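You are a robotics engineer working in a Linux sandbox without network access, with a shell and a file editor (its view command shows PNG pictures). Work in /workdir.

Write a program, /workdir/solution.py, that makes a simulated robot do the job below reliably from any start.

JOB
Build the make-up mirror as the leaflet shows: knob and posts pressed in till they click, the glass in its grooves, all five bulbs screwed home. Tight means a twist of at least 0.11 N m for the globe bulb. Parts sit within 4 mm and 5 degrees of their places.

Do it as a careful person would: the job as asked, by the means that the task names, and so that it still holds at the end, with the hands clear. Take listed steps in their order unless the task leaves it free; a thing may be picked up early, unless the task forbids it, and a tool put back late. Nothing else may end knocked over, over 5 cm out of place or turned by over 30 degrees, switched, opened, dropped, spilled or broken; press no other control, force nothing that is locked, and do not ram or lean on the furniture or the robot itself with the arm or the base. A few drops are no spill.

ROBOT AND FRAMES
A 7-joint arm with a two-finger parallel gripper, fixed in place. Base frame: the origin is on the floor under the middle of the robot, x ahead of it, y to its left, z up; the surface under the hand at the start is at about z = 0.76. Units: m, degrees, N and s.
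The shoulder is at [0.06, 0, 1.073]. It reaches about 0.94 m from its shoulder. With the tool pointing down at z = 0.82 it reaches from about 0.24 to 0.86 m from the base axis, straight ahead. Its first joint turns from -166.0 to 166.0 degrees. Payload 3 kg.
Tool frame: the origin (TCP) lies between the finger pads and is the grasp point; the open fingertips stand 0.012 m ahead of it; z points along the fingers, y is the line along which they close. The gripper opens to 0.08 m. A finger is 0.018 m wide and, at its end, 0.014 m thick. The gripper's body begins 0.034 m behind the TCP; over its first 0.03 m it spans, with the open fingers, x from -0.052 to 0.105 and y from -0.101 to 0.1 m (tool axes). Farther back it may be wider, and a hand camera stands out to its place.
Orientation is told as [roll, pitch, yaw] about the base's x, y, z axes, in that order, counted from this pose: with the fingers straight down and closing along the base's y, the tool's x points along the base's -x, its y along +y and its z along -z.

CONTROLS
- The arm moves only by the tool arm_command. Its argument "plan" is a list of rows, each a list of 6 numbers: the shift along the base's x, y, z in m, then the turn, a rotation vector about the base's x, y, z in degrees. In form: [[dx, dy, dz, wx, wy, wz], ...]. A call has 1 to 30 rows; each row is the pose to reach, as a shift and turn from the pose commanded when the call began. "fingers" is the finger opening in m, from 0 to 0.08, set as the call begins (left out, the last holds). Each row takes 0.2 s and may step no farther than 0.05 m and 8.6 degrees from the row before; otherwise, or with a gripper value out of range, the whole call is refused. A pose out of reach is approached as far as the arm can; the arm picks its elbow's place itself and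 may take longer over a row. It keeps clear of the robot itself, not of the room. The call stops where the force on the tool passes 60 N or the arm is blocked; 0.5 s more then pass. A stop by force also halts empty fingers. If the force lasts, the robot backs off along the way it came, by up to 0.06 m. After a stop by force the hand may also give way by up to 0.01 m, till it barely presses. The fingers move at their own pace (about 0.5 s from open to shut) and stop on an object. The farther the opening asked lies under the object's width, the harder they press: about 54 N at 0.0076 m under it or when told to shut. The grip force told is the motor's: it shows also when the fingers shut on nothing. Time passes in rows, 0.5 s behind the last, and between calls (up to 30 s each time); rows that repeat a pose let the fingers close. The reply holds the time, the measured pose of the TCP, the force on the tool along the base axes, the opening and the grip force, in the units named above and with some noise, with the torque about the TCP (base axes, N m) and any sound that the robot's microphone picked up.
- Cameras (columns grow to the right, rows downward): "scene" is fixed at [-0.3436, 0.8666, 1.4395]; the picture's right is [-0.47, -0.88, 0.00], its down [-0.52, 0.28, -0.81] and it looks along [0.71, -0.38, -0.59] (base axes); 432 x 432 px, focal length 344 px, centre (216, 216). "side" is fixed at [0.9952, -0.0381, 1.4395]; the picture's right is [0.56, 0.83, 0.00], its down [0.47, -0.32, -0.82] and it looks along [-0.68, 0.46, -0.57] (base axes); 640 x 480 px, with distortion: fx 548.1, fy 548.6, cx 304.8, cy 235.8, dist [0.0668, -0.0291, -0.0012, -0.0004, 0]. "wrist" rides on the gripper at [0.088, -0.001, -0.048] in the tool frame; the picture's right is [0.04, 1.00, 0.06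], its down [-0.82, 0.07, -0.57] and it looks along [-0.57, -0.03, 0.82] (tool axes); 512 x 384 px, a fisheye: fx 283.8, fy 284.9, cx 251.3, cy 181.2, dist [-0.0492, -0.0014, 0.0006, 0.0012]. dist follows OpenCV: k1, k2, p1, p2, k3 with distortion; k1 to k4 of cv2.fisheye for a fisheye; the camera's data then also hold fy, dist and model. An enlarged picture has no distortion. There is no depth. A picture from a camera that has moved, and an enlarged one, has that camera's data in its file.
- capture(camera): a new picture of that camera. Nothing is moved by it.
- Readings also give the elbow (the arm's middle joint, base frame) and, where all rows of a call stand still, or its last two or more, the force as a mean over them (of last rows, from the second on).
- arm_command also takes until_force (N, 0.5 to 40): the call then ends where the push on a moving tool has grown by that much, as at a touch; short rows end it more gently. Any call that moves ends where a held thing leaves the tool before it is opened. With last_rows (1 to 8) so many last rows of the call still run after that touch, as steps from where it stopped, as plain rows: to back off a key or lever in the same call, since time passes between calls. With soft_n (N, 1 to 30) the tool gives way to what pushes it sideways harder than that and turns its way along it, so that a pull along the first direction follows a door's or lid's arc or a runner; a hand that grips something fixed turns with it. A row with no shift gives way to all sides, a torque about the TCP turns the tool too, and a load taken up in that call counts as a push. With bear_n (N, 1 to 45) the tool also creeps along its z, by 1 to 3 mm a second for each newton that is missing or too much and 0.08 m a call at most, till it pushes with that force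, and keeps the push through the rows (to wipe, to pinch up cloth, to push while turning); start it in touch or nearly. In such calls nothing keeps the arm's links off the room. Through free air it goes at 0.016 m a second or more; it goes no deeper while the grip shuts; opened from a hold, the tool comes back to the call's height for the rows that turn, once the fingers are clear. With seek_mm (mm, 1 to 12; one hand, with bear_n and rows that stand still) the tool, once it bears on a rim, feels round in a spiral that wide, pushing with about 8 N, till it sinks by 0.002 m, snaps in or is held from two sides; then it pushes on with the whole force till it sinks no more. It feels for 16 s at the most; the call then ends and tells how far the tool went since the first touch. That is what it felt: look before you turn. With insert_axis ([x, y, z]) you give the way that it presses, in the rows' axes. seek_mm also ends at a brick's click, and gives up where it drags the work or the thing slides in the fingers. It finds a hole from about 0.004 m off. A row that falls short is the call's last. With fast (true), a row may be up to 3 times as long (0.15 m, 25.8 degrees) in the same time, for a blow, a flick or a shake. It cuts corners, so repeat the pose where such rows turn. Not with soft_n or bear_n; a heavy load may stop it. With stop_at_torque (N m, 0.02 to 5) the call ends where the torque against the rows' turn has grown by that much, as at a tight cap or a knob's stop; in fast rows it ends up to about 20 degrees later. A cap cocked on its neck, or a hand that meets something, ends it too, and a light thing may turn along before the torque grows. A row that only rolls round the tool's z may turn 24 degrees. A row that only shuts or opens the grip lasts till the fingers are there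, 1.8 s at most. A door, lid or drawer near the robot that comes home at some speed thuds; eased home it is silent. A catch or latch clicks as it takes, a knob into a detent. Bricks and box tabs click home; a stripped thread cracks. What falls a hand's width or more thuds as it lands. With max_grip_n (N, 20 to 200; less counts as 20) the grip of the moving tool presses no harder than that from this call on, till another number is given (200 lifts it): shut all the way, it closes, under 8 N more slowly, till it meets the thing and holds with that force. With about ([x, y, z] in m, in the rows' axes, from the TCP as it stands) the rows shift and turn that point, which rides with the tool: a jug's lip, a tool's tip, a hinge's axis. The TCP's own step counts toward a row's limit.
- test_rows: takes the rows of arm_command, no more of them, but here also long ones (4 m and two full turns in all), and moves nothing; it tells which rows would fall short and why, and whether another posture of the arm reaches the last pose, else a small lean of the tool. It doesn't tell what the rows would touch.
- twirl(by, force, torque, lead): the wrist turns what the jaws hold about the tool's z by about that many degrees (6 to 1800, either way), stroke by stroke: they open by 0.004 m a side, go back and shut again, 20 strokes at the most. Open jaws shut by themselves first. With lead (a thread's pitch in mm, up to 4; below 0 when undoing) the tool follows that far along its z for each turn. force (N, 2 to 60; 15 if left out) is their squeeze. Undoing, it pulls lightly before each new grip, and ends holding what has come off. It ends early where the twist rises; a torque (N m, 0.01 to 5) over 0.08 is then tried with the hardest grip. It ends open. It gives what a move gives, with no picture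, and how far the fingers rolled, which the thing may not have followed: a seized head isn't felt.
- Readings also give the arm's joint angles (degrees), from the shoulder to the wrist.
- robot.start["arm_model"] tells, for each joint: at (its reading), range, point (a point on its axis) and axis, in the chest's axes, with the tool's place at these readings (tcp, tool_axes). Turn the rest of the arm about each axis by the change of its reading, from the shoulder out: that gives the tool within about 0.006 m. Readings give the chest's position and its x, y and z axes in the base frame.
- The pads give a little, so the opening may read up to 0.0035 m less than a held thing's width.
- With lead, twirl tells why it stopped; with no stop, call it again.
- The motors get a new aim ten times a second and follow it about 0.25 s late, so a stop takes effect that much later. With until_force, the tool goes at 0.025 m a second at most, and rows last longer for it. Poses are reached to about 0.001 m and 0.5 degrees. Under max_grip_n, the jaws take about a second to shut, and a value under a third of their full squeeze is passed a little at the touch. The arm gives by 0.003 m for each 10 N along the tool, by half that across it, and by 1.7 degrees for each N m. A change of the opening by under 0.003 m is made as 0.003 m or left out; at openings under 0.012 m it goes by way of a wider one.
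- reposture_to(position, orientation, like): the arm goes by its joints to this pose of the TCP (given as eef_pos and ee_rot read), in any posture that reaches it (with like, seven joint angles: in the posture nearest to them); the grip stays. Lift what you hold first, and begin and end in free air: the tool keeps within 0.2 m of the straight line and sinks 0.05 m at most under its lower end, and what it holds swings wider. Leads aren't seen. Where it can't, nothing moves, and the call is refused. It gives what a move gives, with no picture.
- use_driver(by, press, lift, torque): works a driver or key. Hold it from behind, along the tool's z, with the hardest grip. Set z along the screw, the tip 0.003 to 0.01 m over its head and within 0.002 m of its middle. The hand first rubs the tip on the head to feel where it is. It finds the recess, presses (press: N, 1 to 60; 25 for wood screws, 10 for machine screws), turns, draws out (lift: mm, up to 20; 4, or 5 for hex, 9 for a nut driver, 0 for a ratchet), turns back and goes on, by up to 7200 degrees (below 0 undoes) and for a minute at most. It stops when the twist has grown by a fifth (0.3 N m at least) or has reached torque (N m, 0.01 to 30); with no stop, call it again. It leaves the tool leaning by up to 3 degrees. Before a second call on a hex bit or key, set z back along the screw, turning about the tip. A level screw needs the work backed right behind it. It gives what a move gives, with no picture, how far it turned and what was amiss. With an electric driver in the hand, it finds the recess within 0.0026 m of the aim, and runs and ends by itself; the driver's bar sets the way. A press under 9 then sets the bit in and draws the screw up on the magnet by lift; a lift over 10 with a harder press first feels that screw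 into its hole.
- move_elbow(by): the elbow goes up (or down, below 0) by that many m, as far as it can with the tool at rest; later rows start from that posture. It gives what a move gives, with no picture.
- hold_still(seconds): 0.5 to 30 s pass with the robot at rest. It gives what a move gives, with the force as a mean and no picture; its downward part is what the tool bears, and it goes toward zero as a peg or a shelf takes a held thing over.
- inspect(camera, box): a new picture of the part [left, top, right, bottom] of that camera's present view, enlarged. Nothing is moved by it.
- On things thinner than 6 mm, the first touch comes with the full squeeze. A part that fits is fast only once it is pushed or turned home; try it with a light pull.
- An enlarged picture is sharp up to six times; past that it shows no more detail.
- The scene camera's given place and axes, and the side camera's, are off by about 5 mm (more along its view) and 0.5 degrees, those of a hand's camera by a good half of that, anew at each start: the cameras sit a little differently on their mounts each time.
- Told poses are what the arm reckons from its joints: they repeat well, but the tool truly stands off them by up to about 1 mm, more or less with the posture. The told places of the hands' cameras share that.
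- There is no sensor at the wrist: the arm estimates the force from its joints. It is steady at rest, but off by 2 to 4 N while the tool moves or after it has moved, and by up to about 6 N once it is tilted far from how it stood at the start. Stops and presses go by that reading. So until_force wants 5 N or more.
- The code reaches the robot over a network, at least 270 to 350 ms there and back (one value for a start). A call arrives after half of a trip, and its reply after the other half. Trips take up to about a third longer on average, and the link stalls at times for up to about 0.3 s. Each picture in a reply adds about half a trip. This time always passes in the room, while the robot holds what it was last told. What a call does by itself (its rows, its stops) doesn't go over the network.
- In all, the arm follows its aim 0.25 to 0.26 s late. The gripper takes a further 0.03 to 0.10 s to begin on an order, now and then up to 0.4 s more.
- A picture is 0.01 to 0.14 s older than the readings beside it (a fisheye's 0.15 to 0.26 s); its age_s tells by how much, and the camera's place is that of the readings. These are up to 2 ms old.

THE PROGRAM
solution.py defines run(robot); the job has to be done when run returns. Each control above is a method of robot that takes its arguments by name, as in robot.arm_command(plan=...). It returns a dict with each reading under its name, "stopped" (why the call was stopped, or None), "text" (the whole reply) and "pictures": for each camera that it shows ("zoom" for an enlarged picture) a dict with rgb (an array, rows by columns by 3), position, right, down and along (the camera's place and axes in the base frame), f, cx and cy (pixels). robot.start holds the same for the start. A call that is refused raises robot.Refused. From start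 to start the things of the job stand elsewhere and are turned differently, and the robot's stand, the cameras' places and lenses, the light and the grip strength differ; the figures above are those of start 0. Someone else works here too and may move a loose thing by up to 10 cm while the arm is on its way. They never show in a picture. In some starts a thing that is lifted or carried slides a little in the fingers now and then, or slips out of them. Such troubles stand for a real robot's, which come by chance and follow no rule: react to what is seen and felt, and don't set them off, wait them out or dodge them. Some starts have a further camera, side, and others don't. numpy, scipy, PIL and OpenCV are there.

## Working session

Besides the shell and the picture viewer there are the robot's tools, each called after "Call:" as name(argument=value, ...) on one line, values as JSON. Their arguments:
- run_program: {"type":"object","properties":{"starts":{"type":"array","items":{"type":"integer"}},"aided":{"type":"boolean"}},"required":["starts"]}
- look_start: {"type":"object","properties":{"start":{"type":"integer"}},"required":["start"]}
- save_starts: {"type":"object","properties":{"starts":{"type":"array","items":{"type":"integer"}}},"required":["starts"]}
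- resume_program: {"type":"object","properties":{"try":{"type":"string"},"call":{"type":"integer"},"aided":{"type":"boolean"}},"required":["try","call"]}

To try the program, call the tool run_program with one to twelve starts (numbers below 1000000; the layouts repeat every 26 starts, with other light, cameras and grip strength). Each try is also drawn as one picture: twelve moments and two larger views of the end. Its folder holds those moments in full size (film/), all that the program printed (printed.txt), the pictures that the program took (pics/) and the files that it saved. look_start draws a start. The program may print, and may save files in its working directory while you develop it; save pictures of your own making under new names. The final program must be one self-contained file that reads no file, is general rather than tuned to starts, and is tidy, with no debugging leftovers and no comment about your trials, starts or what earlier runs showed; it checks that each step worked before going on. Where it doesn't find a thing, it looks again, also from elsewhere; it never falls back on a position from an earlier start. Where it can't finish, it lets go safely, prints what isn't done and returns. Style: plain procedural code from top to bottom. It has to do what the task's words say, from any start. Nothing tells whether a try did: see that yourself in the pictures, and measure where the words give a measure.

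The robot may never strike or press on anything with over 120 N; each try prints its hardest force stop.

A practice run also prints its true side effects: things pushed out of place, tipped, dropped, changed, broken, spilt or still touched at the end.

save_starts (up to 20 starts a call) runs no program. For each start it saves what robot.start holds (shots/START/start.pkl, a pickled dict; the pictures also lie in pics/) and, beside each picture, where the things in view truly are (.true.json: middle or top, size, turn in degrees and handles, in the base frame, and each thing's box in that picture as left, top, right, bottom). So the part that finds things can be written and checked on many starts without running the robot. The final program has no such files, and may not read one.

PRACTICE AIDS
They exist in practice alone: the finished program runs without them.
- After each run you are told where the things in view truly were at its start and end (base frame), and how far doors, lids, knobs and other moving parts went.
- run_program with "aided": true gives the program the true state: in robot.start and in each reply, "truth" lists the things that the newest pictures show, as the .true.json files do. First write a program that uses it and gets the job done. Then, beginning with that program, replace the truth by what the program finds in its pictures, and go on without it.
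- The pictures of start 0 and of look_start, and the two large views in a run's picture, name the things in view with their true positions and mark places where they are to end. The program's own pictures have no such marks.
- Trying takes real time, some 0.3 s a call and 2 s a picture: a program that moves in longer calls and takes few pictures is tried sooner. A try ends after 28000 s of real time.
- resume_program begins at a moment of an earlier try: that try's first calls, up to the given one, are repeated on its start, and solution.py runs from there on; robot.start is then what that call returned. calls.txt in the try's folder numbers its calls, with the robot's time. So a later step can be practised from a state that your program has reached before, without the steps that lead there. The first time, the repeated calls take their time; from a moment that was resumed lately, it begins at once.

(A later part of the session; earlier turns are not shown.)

```bash
cd /workdir && wc src/*.py && ls runs | tail -20
```

```text
   98   375  2816 src/a_head.py
  122   686  5792 src/b_arm.py
  112   587  5132 src/c_cam.py
  212  1382  9627 src/d_parts.py
   87   645  4575 src/e_fit.py
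  104   696  5575 src/f_move.py
  287  1923 15158 src/g_find.py
  325  1940 15297 src/h_hand.py
  129   733  5899 src/i_room.py
  134   773  6427 src/j_steps.py
   98   397  3801 src/k_run.py
 1708 10137 80099 total
021_start5
022_start5
023_start5
024_start0
025_start13
025_start3
025_start5
026_start5
027_start1
027_start10
027_start11
027_start12
027_start14
027_start18
027_start4
027_start5
027_start6
027_start7
027_start8
027_start9
```

```bash
cd /workdir && cat src/a_head.py src/b_arm.py src/c_cam.py src/d_parts.py
```

```text
"""Builds the make-up mirror: knob, two posts, glass, bulb rail and five bulbs.

A pose is a pair (position in m, 3 x 3 matrix of axes) in the base frame. The drawings of
the parts are in mm; they are scaled by the kit's size, which is measured on the mirror base.
"""
import functools

import cv2
import numpy as np
from scipy import ndimage
from scipy.spatial import cKDTree
from scipy.spatial.transform import Rotation

MM = 0.001
EX, EY, EZ = np.eye(3)
LEVEL = np.eye(3)
TOOL_DOWN = np.diag([-1.0, 1.0, -1.0])
TABLE_HEIGHT = 0.76  # roughly; the true height is measured
SEATING_TORQUE, TIGHT_TORQUE = 0.06, 0.14  # N m
TRIES = 6            # for each part
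PARTS = ['knob', 'post 1', 'post 2', 'glass', 'rail', *(f'bulb {k}' for k in range(1, 6))]

ARM = {}    # the robot, its last readings and what it holds
KIT = {}    # the kit's size and the surroundings
PLACE = {}  # the last seen pose of each part, by name


# ------------------------------------------------------------------ geometry

def unit(vector):
    return vector / np.maximum(np.linalg.norm(vector, axis=-1, keepdims=True), 1e-12)


def length(vector):
    return float(np.linalg.norm(vector))


def turn(vector):
    """The matrix of a rotation vector in degrees."""
    return cv2.Rodrigues(np.radians(np.asarray(vector, float)))[0]


def turn_of(matrix):
    return Rotation.from_matrix(matrix).as_rotvec(degrees=True)


def swing(start, end):
    """The shortest rotation vector that takes one direction to another."""
    across = np.cross(start, end)
    return unit(across) * np.degrees(np.arctan2(length(across), start @ end))


def heading(vector):
    return np.degrees(np.arctan2(vector[..., 1], vector[..., 0]))


def wrapped(angle, low=-180.0):
    return (angle - low) % 360 + low


def compose(outer, inner):
    return outer[0] + outer[1] @ inner[0], outer[1] @ inner[1]


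def inverse(pose):
    back = np.linalg.inv(pose[1])
    return -back @ pose[0], back


def shifted(pose, shift):
    return pose[0] + shift, pose[1]


def spun(pose, yaw, point=None):
    """A pose turned about the vertical through a point, or through itself."""
    point = pose[0] if point is None else point
    return point + turn(yaw * EZ) @ (pose[0] - point), turn(yaw * EZ) @ pose[1]


def levelled(pose):
    return pose[0], turn(swing(pose[1][:, 2], EZ)) @ pose[1]


def tilt_of(direction):
    return np.degrees(np.arccos(np.clip(direction[..., 2], -1, 1)))


def on_part(pose, points):
    """Points of a part's drawing, in the base frame."""
    return pose[0] + np.asarray(points, float) @ pose[1].T * (KIT['scale'] * MM)


def tool_axes(yaw, pitch=0.0, roll=0.0):
    return turn(yaw * EZ) @ turn(pitch * EY) @ turn(roll * EX) @ TOOL_DOWN


def grid(*ranges):
    return np.stack(np.meshgrid(*ranges, indexing='ij'), axis=-1).astype(float)
# ------------------------------------------------------------------ arm

def note(reply, aim=None):
    """Keeps a reply's readings. Tells whether the call ran to its end."""
    roll, pitch, yaw = reply['ee_rot']
    pose = np.array(reply['eef_pos']), tool_axes(yaw, pitch, roll)
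    whole = not reply['stopped'] and 'out of reach' not in reply['text']
    ARM.update(pose=pose, aim=pose, width=reply['width'], force=np.array(reply['ft_force']),
               torque=np.array(reply['ft_torque']), joints=np.array(reply['joint angles']))
    ARM['heard'] += str(reply.get('heard', ''))
    if aim is not None and whole:
        error = pose[0] - aim[0]
        twist = turn_of(pose[1] @ aim[1].T)
        loaded = length(ARM['force']) > 8
        share = 0.0 if loaded else 0.3 if length(error) < 1.5 * MM and length(twist) < 1 else 1.0
        ARM['aim'] = aim[0] + share * error, turn(share * twist) @ aim[1]
    return whole


def as_rows(poses):
    position, axes = ARM['aim']
    return [np.r_[p - position, turn_of(r @ axes.T)].tolist() for p, r in poses]


def follow(poses, **options):
    for first in range(0, len(poses), 20):
        part = poses[first:first + 20]
        if not note(ARM['robot'].arm_command(plan=as_rows(part), **options), part[-1]):
            return False
    return True


def set_fingers(width, squeeze=200):
    follow([ARM['aim']], fingers=float(width), max_grip_n=squeeze)


def linkage(angles):
    """The joints' points and axes and the tool's pose, for rows of joint angles."""
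    model = ARM['model']
    axes, shift = np.tile(LEVEL, (len(angles), 1, 1)), np.tile(ARM['chest'], (len(angles), 1))
    points, spins = [], []
    for joint in range(7):
        points.append(axes @ model['point'][joint] + shift)
        spins.append(axes @ model['axis'][joint])
        change = angles[:, joint, None] - model['at'][joint]
        step = Rotation.from_rotvec(spins[-1] * change, degrees=True).as_matrix()
        axes, shift = step @ axes, np.einsum('nij,nj->ni', step, shift - points[-1]) + points[-1]
    return (np.stack(points, 1), np.stack(spins, 1),
            axes @ model['tcp'] + shift, axes @ model['tool_axes'].T)


def postures(poses):
    """Elbow-up joint angles for tool poses, and the degrees left to the nearest limit."""
    positions, axes = (np.array(part) for part in zip(*poses))
    angles = np.tile([0.0, 15, 0, 115, 0, 50, 0], (len(poses), 1))
    angles[:, 0] = heading(positions - ARM['shoulder'])
    upright = axes @ TOOL_DOWN
    yaw = np.degrees(np.arctan2(upright[:, 1, 0] - upright[:, 0, 1],
                                upright[:, 0, 0] + upright[:, 1, 1]))
    angles[:, 6] = wrapped(angles[:, 0] - yaw, -225)
    for _ in range(25):
        points, spins, tcp, tool = linkage(angles)
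        error = np.hstack([positions - tcp, 0.3 * np.radians(turn_of(axes @ tool.swapaxes(1, 2)))])
        effect = np.concatenate([np.cross(spins, tcp[:, None] - points), 0.3 * spins], axis=2)
        damped = effect.swapaxes(1, 2) @ effect + 2e-4 * np.eye(6)
        change = np.degrees(effect @ np.linalg.solve(damped, error[..., None]))[..., 0]
        angles += change / np.maximum(1, np.abs(change).max(1, keepdims=True) / 15)
    low, high = ARM['model']['range'].T.copy()
    low[3] = 34  # the elbow is straight a little below this
    slack = np.minimum(angles - low, high - angles).min(1)
    return angles, np.where(np.abs(error).max(1) < MM, slack, -99)


def path(start, end, step=0.04, eased=True):
    """Poses along a straight line, rolling the way round that the last joint allows."""
    angles = postures([start, end])[0]
    if start is ARM['aim']:
        angles[0] = ARM['joints']
    sweep = wrapped(heading(end[0] - ARM['shoulder']) - heading(start[0] - ARM['shoulder']))
    lean = swing(start[1][:, 2], end[1][:, 2])
    roll = turn_of((turn(lean) @ start[1]).T @ end[1])[2]
    roll = wrapped(roll, angles[1, 6] - angles[0, 6] - sweep - 180)
    rows = max(length(end[0] - start[0]) / step, np.hypot(length(lean), roll) / 8)
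    count = max(1, int(np.ceil(rows * (1.5 if eased else 1))))
    shares = np.arange(1, count + 1) / count
    if eased:
        shares = shares ** 2 * (3 - 2 * shares)
    return [(start[0] + s * (end[0] - start[0]), turn(s * lean) @ start[1] @ turn(s * roll * EZ))
            for s in shares]


def raise_elbow():
    """Brings the arm back to the posture that is planned with, in steps that leave the tool at rest."""
    aim = ARM['aim']
    wanted = postures([aim])[0][0]
    angles = Rotation.from_matrix(aim[1] @ TOOL_DOWN).as_euler('xyz', degrees=True)
    steps = round(np.abs(wanted - ARM['joints']).max() / 14)
    for like in np.linspace(ARM['joints'], wanted, steps + 1)[1:]:
        try:
            note(ARM['robot'].reposture_to(position=aim[0].tolist(), orientation=angles.tolist(),
                                           like=like.tolist()), aim)
        except ARM['robot'].Refused:
            print('   reposture refused', ARM['joints'], wanted)  #D
            return


def glide(pose, step=0.04):
    return follow(path(ARM['aim'], pose, step))


def creep(pose, step=0.004, force=6):
    """Goes slowly toward a pose. Tells whether it got there without touching anything."""
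    return follow(path(ARM['aim'], pose, step, eased=False), until_force=force)


def within_reach(pose):
    """The pose, drawn in or out and turned about the vertical as far as the arm needs it."""
    outward = unit((pose[0] - ARM['shoulder']) * [1, 1, 0])
    changes = grid(np.arange(-15, 8) * 0.02, [0, -25, 25, -50, 50]).reshape(-1, 2)
    changes = changes[np.argsort(np.abs(changes) @ [1, 0.001])]
    poses = [(pose[0] + shift * outward, turn(yaw * EZ) @ pose[1]) for shift, yaw in changes]
    return poses[np.argmax(np.minimum(postures(poses)[1], 12))]
# ------------------------------------------------------------------ cameras

def hand_blocks(width):
    """The fingers and the hand as boxes in the tool frame: middle and half sizes in mm."""
    half = width / MM / 2
    blocks = [block for side in (-1, 1) for block in (
        ([0, side * (half + 7.2), 2.5], [9.2, 7.2, 9.2]),
        ([0, side * (half + 14.5), -10], [10, 5, 4]),
        ([0, side * (half + 19), -24], [10.5, 6.5, 10]))]
    blocks += [([0, 0, -46], [23, 101, 12]), ([0, 0, -82], [31, 103, 24]),
               ([-41, 0, -64], [12, 18, 19]),
               (ARM['camera'][0] / MM + [8, 0, -14], [19, 22, 17]), ([56, 0, -80], [26, 8, 14])]
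    return np.array(blocks, float)


def hand_screens(tool):
    """The boxes that ride on the hand and hide things from its camera; what it holds comes last."""
    screens = [(tool[0] + tool[1] @ middle, tool[1], half + 0.5 * MM)
               for middle, half in hand_blocks(ARM['width'])[:7] * MM]
    if ARM['held']:
        screens.append(box_of(ARM['held'], compose(tool, ARM['grip'])))
    return screens


def make_view(picture, on_hand=True):
    left, _, right = np.linalg.svd(np.array([picture[k] for k in ('right', 'down', 'along')]).T)
    return {'rgb': picture['rgb'], 'tone': np.sqrt(picture['rgb'].astype(np.float32) + 8),
            'told': (np.array(picture['position']), left @ right), 'on_hand': on_hand,
            'focal': np.array([picture['f'], picture.get('fy', picture['f'])]),
            'centre': np.array([picture['cx'], picture['cy']]) - 0.5,
            'model': picture.get('model'), 'dist': picture.get('dist'),
            'screens': hand_screens(ARM['pose']) if on_hand else []}


def view_from(tool):
    """The hand camera's data as they would be at a pose of the tool."""
    return dict(ARM['lens'], told=compose(tool, ARM['camera']), screens=hand_screens(tool))


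def eye_of(view):
    """The camera's pose, with the error of the hand camera's mount taken out."""
    mount = ARM['mount'] * view['on_hand']
    return compose(view['told'], (mount[:3] * MM, turn(mount[3:])))


def lens_gain(view, square):
    terms = {'fisheye': 4, 'radial': 2}.get(view['model'], 0)
    return 1 + sum(view['dist'][k] * square ** (k + 1) for k in range(terms))


def project(view, points):
    eye, axes = eye_of(view)
    local = (points - eye) @ axes
    off_axis = np.hypot(local[..., 0], local[..., 1]) + 1e-12
    if view['model'] == 'fisheye':
        spread = np.arctan2(off_axis, local[..., 2])
    else:
        spread = np.minimum(off_axis / np.maximum(local[..., 2], 1e-6), 1.6 if view['model'] else 1e3)
    gain = spread * lens_gain(view, spread ** 2) / off_axis
    return local[..., :2] * gain[..., None] * view['focal'] + view['centre']


def in_picture(view, pixels, border=3):
    return np.all((pixels >= border) & (pixels < np.array(view['rgb'].shape[1::-1]) - 1 - border), -1)


def sample(image, pixels, blend=cv2.INTER_LINEAR):
    return cv2.remap(image, pixels.astype(np.float32), None, blend, borderMode=cv2.BORDER_REPLICATE)


def in_sight(view, points, screens=()):
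    """Which points lie in the picture, hidden neither by the hand nor by the given boxes."""
    eye = eye_of(view)[0]
    seen = in_picture(view, project(view, points))
    for middle, axes, half in [*view['screens'], *screens]:
        start, way = (eye - middle) @ axes, (points - eye) @ axes + 1e-12
        near, far = (-half - start) / way, (half - start) / way
        enters, leaves = np.minimum(near, far).max(-1), np.maximum(near, far).min(-1)
        seen &= ~((enters < leaves) & (enters < 1) & (leaves > 0))
    return seen


def wide_view(camera='wrist'):
    return make_view(ARM['robot'].capture(camera=camera)['pictures'][camera], camera == 'wrist')


def close_view(point, radius):
    """An enlarged picture of the hand camera round a point."""
    lens = view_from(ARM['pose'])
    size = np.array(lens['rgb'].shape[1::-1])
    half = np.clip(lens['focal'][0] * np.arctan(radius / length(point - eye_of(lens)[0])), 30, 170)
    middle = np.clip(project(lens, point), half, size - half)
    box = [int(value) for value in np.r_[middle - half, middle + half]]
    return make_view(ARM['robot'].inspect(camera='wrist', box=box)['pictures']['zoom'])


def wake(robot):
    """Takes in the robot's state at the start."""
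    start = robot.start
    for table in (ARM, KIT, PLACE):
        table.clear()
    model = {key: np.array(value, float) for key, value in start['arm_model'].items()}
    chest = np.array(start['chest position'])
    ARM.update(robot=robot, model=model, chest=chest, shoulder=chest + model['point'][0],
               mount=np.zeros(6), heard='', held=None)
    KIT.update(scale=1.0, room=np.zeros((0, 3)), surveys=0, surveyed=False, measured=False, missing=[],
               fitted={'base': np.zeros(3)}, screwed=set(), fast={'base'}, clipped=False)
    note(start)
    picture = start['pictures']['wrist']
    told = np.array(picture['position']), np.array([picture[k] for k in ('right', 'down', 'along')]).T
    ARM['camera'] = compose(inverse(ARM['pose']), told)
    ARM['lens'] = make_view(picture)
# ------------------------------------------------------------------ drawings of the parts
# A drawing lists the edges that show from an eye's place: rows of a point and a direction.

BOARD = np.array([387.5, 151.0, 6.0])      # half length, half width, height
BASE = np.array([122.7, 51.0, 28.7])
POST = np.array([9.5, 11.45, 155.0])
GLASS = np.array([84.85, 1.9, 120.0])
RAIL = np.array([130.2, 19.86, 21.3])
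KNOB = np.array([12.3, 12.3, 18.3])
HOLES = np.array([[-89.7, 20.9, BASE[2]], [89.7, 20.9, BASE[2]]])
SHAFT = np.array([0, -30.1, BASE[2] + 11.45])
SOCKETS = np.array([[56.56 * k, 0, 36.2] for k in range(-2, 3)])
GLOBE = 16.95                              # its radius; a bulb is drawn round its middle
THREAD = 5.9                               # how far a bulb sinks as it is screwed in
SEATS = {'knob': [[*SHAFT[:2], BASE[2]]], 'post': HOLES - 20.7 * EZ, 'glass': [HOLES.mean(0)],
         'rail': [[0, 20.9, 151.9]], 'bulb': SOCKETS + [0, 20.9, 151.9 + 30.5]}  # on the base
HOLDERS = ([([x, y, 7.2], [15, 15, 7.2]) for x, y in ((180, 0), (255, 0), (331, 0), (255, 81), (331, 81))]
           + [([x, 81, 6], [19, 21, 6]) for x in (-175, 175)]
           + [([x, -38, 11], [7.5, 12.5, 11]) for x in (-331, -218)])  # on the board: middle, half sizes
CLIPS = np.array([-274.3, -38, 0])         # the middle between the two that are for the glass


def line(start, end, spacing):
    start, way = np.array(start, float), np.subtract(end, start)
    count = max(2, round(length(way) / spacing))
    shares = (np.arange(count)[:, None] + 0.5) / count
    return np.hstack([start + shares * way, np.tile(unit(way), (count, 1))])


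def rectangle(middle, half_x, half_y, spacing, inset=0.5):
    sides = [(half_y * EY, (half_x - inset) * EX), (half_x * EX, (half_y - inset) * EY)]
    return np.vstack([line(middle + sign * out - along, middle + sign * out + along, spacing)
                      for out, along in sides for sign in (-1, 1)])


def ring(middle, radius, count, axis=EZ):
    first = unit(np.cross(axis, [0.6, 0.8, 0.013]))
    angles = np.arange(count)[:, None] * 2 * np.pi / count
    out = np.cos(angles) * first + np.sin(angles) * np.cross(axis, first)
    return np.hstack([middle + radius * out, np.cross(axis, out)])


def ball(eye, middle, radius, count):
    share = min(radius / length(eye - middle), 0.9)
    return ring(middle + (eye - middle) * share ** 2, radius * np.sqrt(1 - share ** 2), count,
                unit(eye - middle))


def drum(eye, foot, foot_radius, height, top_radius, count):
    """The outline of an upright cylinder or cone."""
    side, top = unit(np.cross(EZ, eye - foot + 1e-6)), foot + height * EZ
    edges = [line(foot + sign * foot_radius * side, top + sign * top_radius * side, 1.5)
             for sign in (-1, 1)]
    for middle, radius, end in ((foot, foot_radius, -1), (top, top_radius, 1)):
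        rim = ring(middle, radius, count)
        near = ((rim[:, :3] - middle) * (eye - rim[:, :3])).sum(1) > 0
        edges.append(rim[near != (end * (eye - middle)[2] > 0)])
    return np.vstack(edges)


def block(eye, size, rounding, spacing):
    """The outline of a block with rounded edges."""
    edges = rectangle(0 * EZ, size[0] - rounding, size[1] - rounding, spacing, 3)
    out = np.abs(edges[:, [4, 3, 5]]) * np.sign(edges[:, :3])
    near = ((eye - edges[:, :3]) * out).sum(1) > rounding
    edges[:, 2] = np.where(near, rounding, size[2] - rounding)
    grazed = unit(np.cross(edges[:, 3:], edges[:, :3] - eye))
    edges[:, :3] += rounding * grazed * np.sign((grazed * out).sum(1, keepdims=True))
    return edges


def board_edges(eye):
    return rectangle(-1.3 * EZ, *BOARD[:2], 8, 25)


def base_edges(eye):
    holes = [rectangle(hole - deep * EZ, 10.88 - less, 12.8 - less, 2)
             for hole in HOLES for deep, less in ((0, 0), (1.33, 1.14))]
    return np.vstack([block(eye, BASE, 3.5, 4), *holes, ring(SHAFT, 1.9, 8),
                      ring(SHAFT - 1.13 * EZ, 2.8, 12)])


def clips_edges(eye):
    return np.vstack([rectangle(middle, 7.05, 4.7, 1.5, 1)
                      for middle in grid([-56.55, 56.55], [-7.65, 7.65], [22]).reshape(-1, 3)])


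def knob_edges(eye):
    body = drum(eye, 0 * EZ, 12.1, 16.2, 12.1, 40)
    from_above = eye[2] > 1.7 * length(eye[:2])
    return np.vstack([ring(KNOB[2] * EZ, 10.85, 40), body[from_above | (body[:, 2] < 16)]])


def post_edges(eye):
    half_x, half_y, top = POST
    edges = [rectangle(np.array([0, sign * 7.14, top - deep]), half_x - less, 4.31 - less, 1.5)
             for sign in (-1, 1) for deep, less in ((0, 1.6), (2.63, 0))]
    for x, y in grid([-half_x, half_x], [-half_y, -2.83, 2.83, half_y]).reshape(-1, 2):
        if (eye[0] - x) * x > 0 or (abs(y) == half_y and (eye[1] - y) * y > 0):
            edges.append(line([x, y, 24], [x, y, top - 3], 6))
    return np.vstack(edges)


def held_post_edges(eye):
    foot = np.vstack([rectangle(sign * 7.14 * EY, POST[0], 4.31, 0.7, 1) for sign in (-1, 1)])
    outer = np.sign(foot[:, :2]) * (np.abs(foot[:, :2]) > POST[:2] - 0.1)
    return np.vstack([post_edges(eye), foot[outer @ eye[:2] > 20]])


def glass_edges(eye):
    half_x, half_y, top = GLASS
    near_x, near_y = np.sign(eye[:2]) * GLASS[:2]
    if abs(eye[1]) < 10 and length(eye) < 400:  # edge on: its three corners, and both sides of its bevels
        edges = [line([x * 0.998, -1.2, z], [x * 0.998, 1.2, z], 0.15)
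                 for x, z in ((near_x, 0.2), (near_x, top - 0.2), (-near_x, top - 0.2))]
        for y, less in ((-1.83, 0.3), (-1.5, 0), (1.5, 0), (1.83, 0.3)):
            corner = [near_x * (1 - less / half_x), y, top - less]
            edges += [line([-near_x, y, corner[2]], corner, 6), line([corner[0], y, 0], corner, 6)]
        return np.vstack(edges)
    edges = [rectangle(top * EZ, half_x, half_y, 4), line([-half_x, near_y, 0], [half_x, near_y, 0], 6)]
    for x, y in grid([-half_x, half_x], [-half_y, half_y]).reshape(-1, 2):
        if (eye[0] - x) * x > 0 or y == near_y:
            edges.append(line([x, y, 0], [x, y, top], 4))
    return np.vstack(edges)


def rail_edges(eye):
    edges = [block(eye, RAIL, 2.9, 4)]
    for socket in SOCKETS:
        steep = unit(eye - socket)[2]
        if steep > 0.25:
            edges += [ring(socket - deep * EZ, radius, 20)
                      for deep, radius in ((0, 10.83), (0, 7.6), (1.05, 6.74))]
        if steep < 0.6:
            edges.append(drum(eye, socket - 14.9 * EZ, 10.83, 14.9, 10.83, 20))
    return np.vstack(edges)


def globe_edges(eye):
    return ball(eye, 0 * EZ, GLOBE - 0.1, 60)


def bulb_edges(eye):
    globe, tip, rim = globe_edges(eye), ball(eye, -32.2 * EZ, 6.07, 32), ring(-24.8 * EZ, 9.0, 48)
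    neck, cap = drum(eye, -24.8 * EZ, 9.0, 10.5, 9.96, 4), drum(eye, -33 * EZ, 6.0, 8, 6.0, 4)
    side, slope = unit(np.cross(EZ, eye)), (eye[2] + 24.8) / length(eye[:2])
    bare = cap[:, 2] < -24.8 - 6.7 * slope
    clear = (rim[:, :2] @ eye[:2] > 0) | ((slope < -0.05) & (np.abs(rim[:, :3] @ side) > 6.6))
    stem = np.vstack([neck[neck[:, 5] > 0.5], rim[clear], cap[bare & (cap[:, 5] > 0.5)], tip[tip[:, 2] < -32.2]])
    way = unit(stem[:, :3] - eye)
    behind = (np.linalg.norm(np.cross(way, eye), axis=1) < GLOBE + 0.3) & (stem[:, :3] @ eye < 0)
    covered = (np.abs(globe[:, :3] @ side) < 10) & (globe[:, 2] < -11)
    return np.vstack([globe[~covered], stem[~behind]])


DRAWINGS = {'base': base_edges, 'knob': knob_edges, 'post': post_edges, 'glass': glass_edges,
            'rail': rail_edges, 'bulb': bulb_edges, 'clips': clips_edges}
SIZES = {'base': BASE, 'knob': KNOB, 'post': POST, 'glass': GLASS, 'rail': RAIL}


def kind_of(name):
    return name.split()[0]


def box_of(name, pose):
    """A part as a box: middle, axes and half sizes."""
    if kind_of(name) == 'bulb':
        return on_part(pose, -11 * EZ), pose[1], np.array([13, 13, 27]) * MM
    half = SIZES[kind_of(name)] * [1, 1, 0.5]
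    return on_part(pose, half[2] * EZ), pose[1], half * KIT['scale'] * MM


def seat_at(point):
    return on_part(PLACE['base'], point), PLACE['base'][1]


def vacant(kind):
    """The seats for a kind of part that are still empty, as points of the base's drawing."""
    return [point for point in np.array(SEATS[kind])
            if not any(np.allclose(point, taken) for taken in KIT['fitted'].values())]


def screens_but(*names):
    return [box_of(name, pose) for name, pose in PLACE.items()
            if name not in ('board', ARM['held'], *names)]


def box_skin(middle, half, spacing=4):
    points = grid(*(np.linspace(-h, h, int(2 * h / spacing) + 2) for h in half)).reshape(-1, 3)
    return middle + points[(np.abs(points) == half)[:, :2].any(1) | (points[:, 2] == half[2])]


def round_skin(middle, heights, radii):
    return np.vstack([ring(middle + z * EZ, np.interp(z, heights, radii), 20)[:, :3]
                      for z in np.linspace(heights[0], heights[-1], 2 + int(np.ptp(heights) / 3))])


@functools.cache
def skin_of(kind):
    """Points all over a part's surface."""
    if kind == 'board':
        return np.vstack([rectangle(-EZ, *BOARD[:2], 6)[:, :3], *(box_skin(*holder) for holder in HOLDERS)])
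    if kind == 'bulb':
        return round_skin(0 * EZ, [-38, -26, -25, -14, -9, -3, 3, 9, 14, 17],
                          [6, 6, 9, 10, 14.4, 16.8, 16.8, 14.4, 9.6, 3])
    if kind == 'knob':
        return round_skin(0 * EZ, [0, KNOB[2]], KNOB[:2])
    half = SIZES[kind] * [1, 1, 0.5]
    skin = [box_skin(half[2] * EZ, half, 5 if kind == 'rail' else 7)]
    if kind == 'rail':
        skin += [round_skin(socket, [-6, 0], [11, 11]) for socket in SOCKETS]
    return np.vstack(skin)
```

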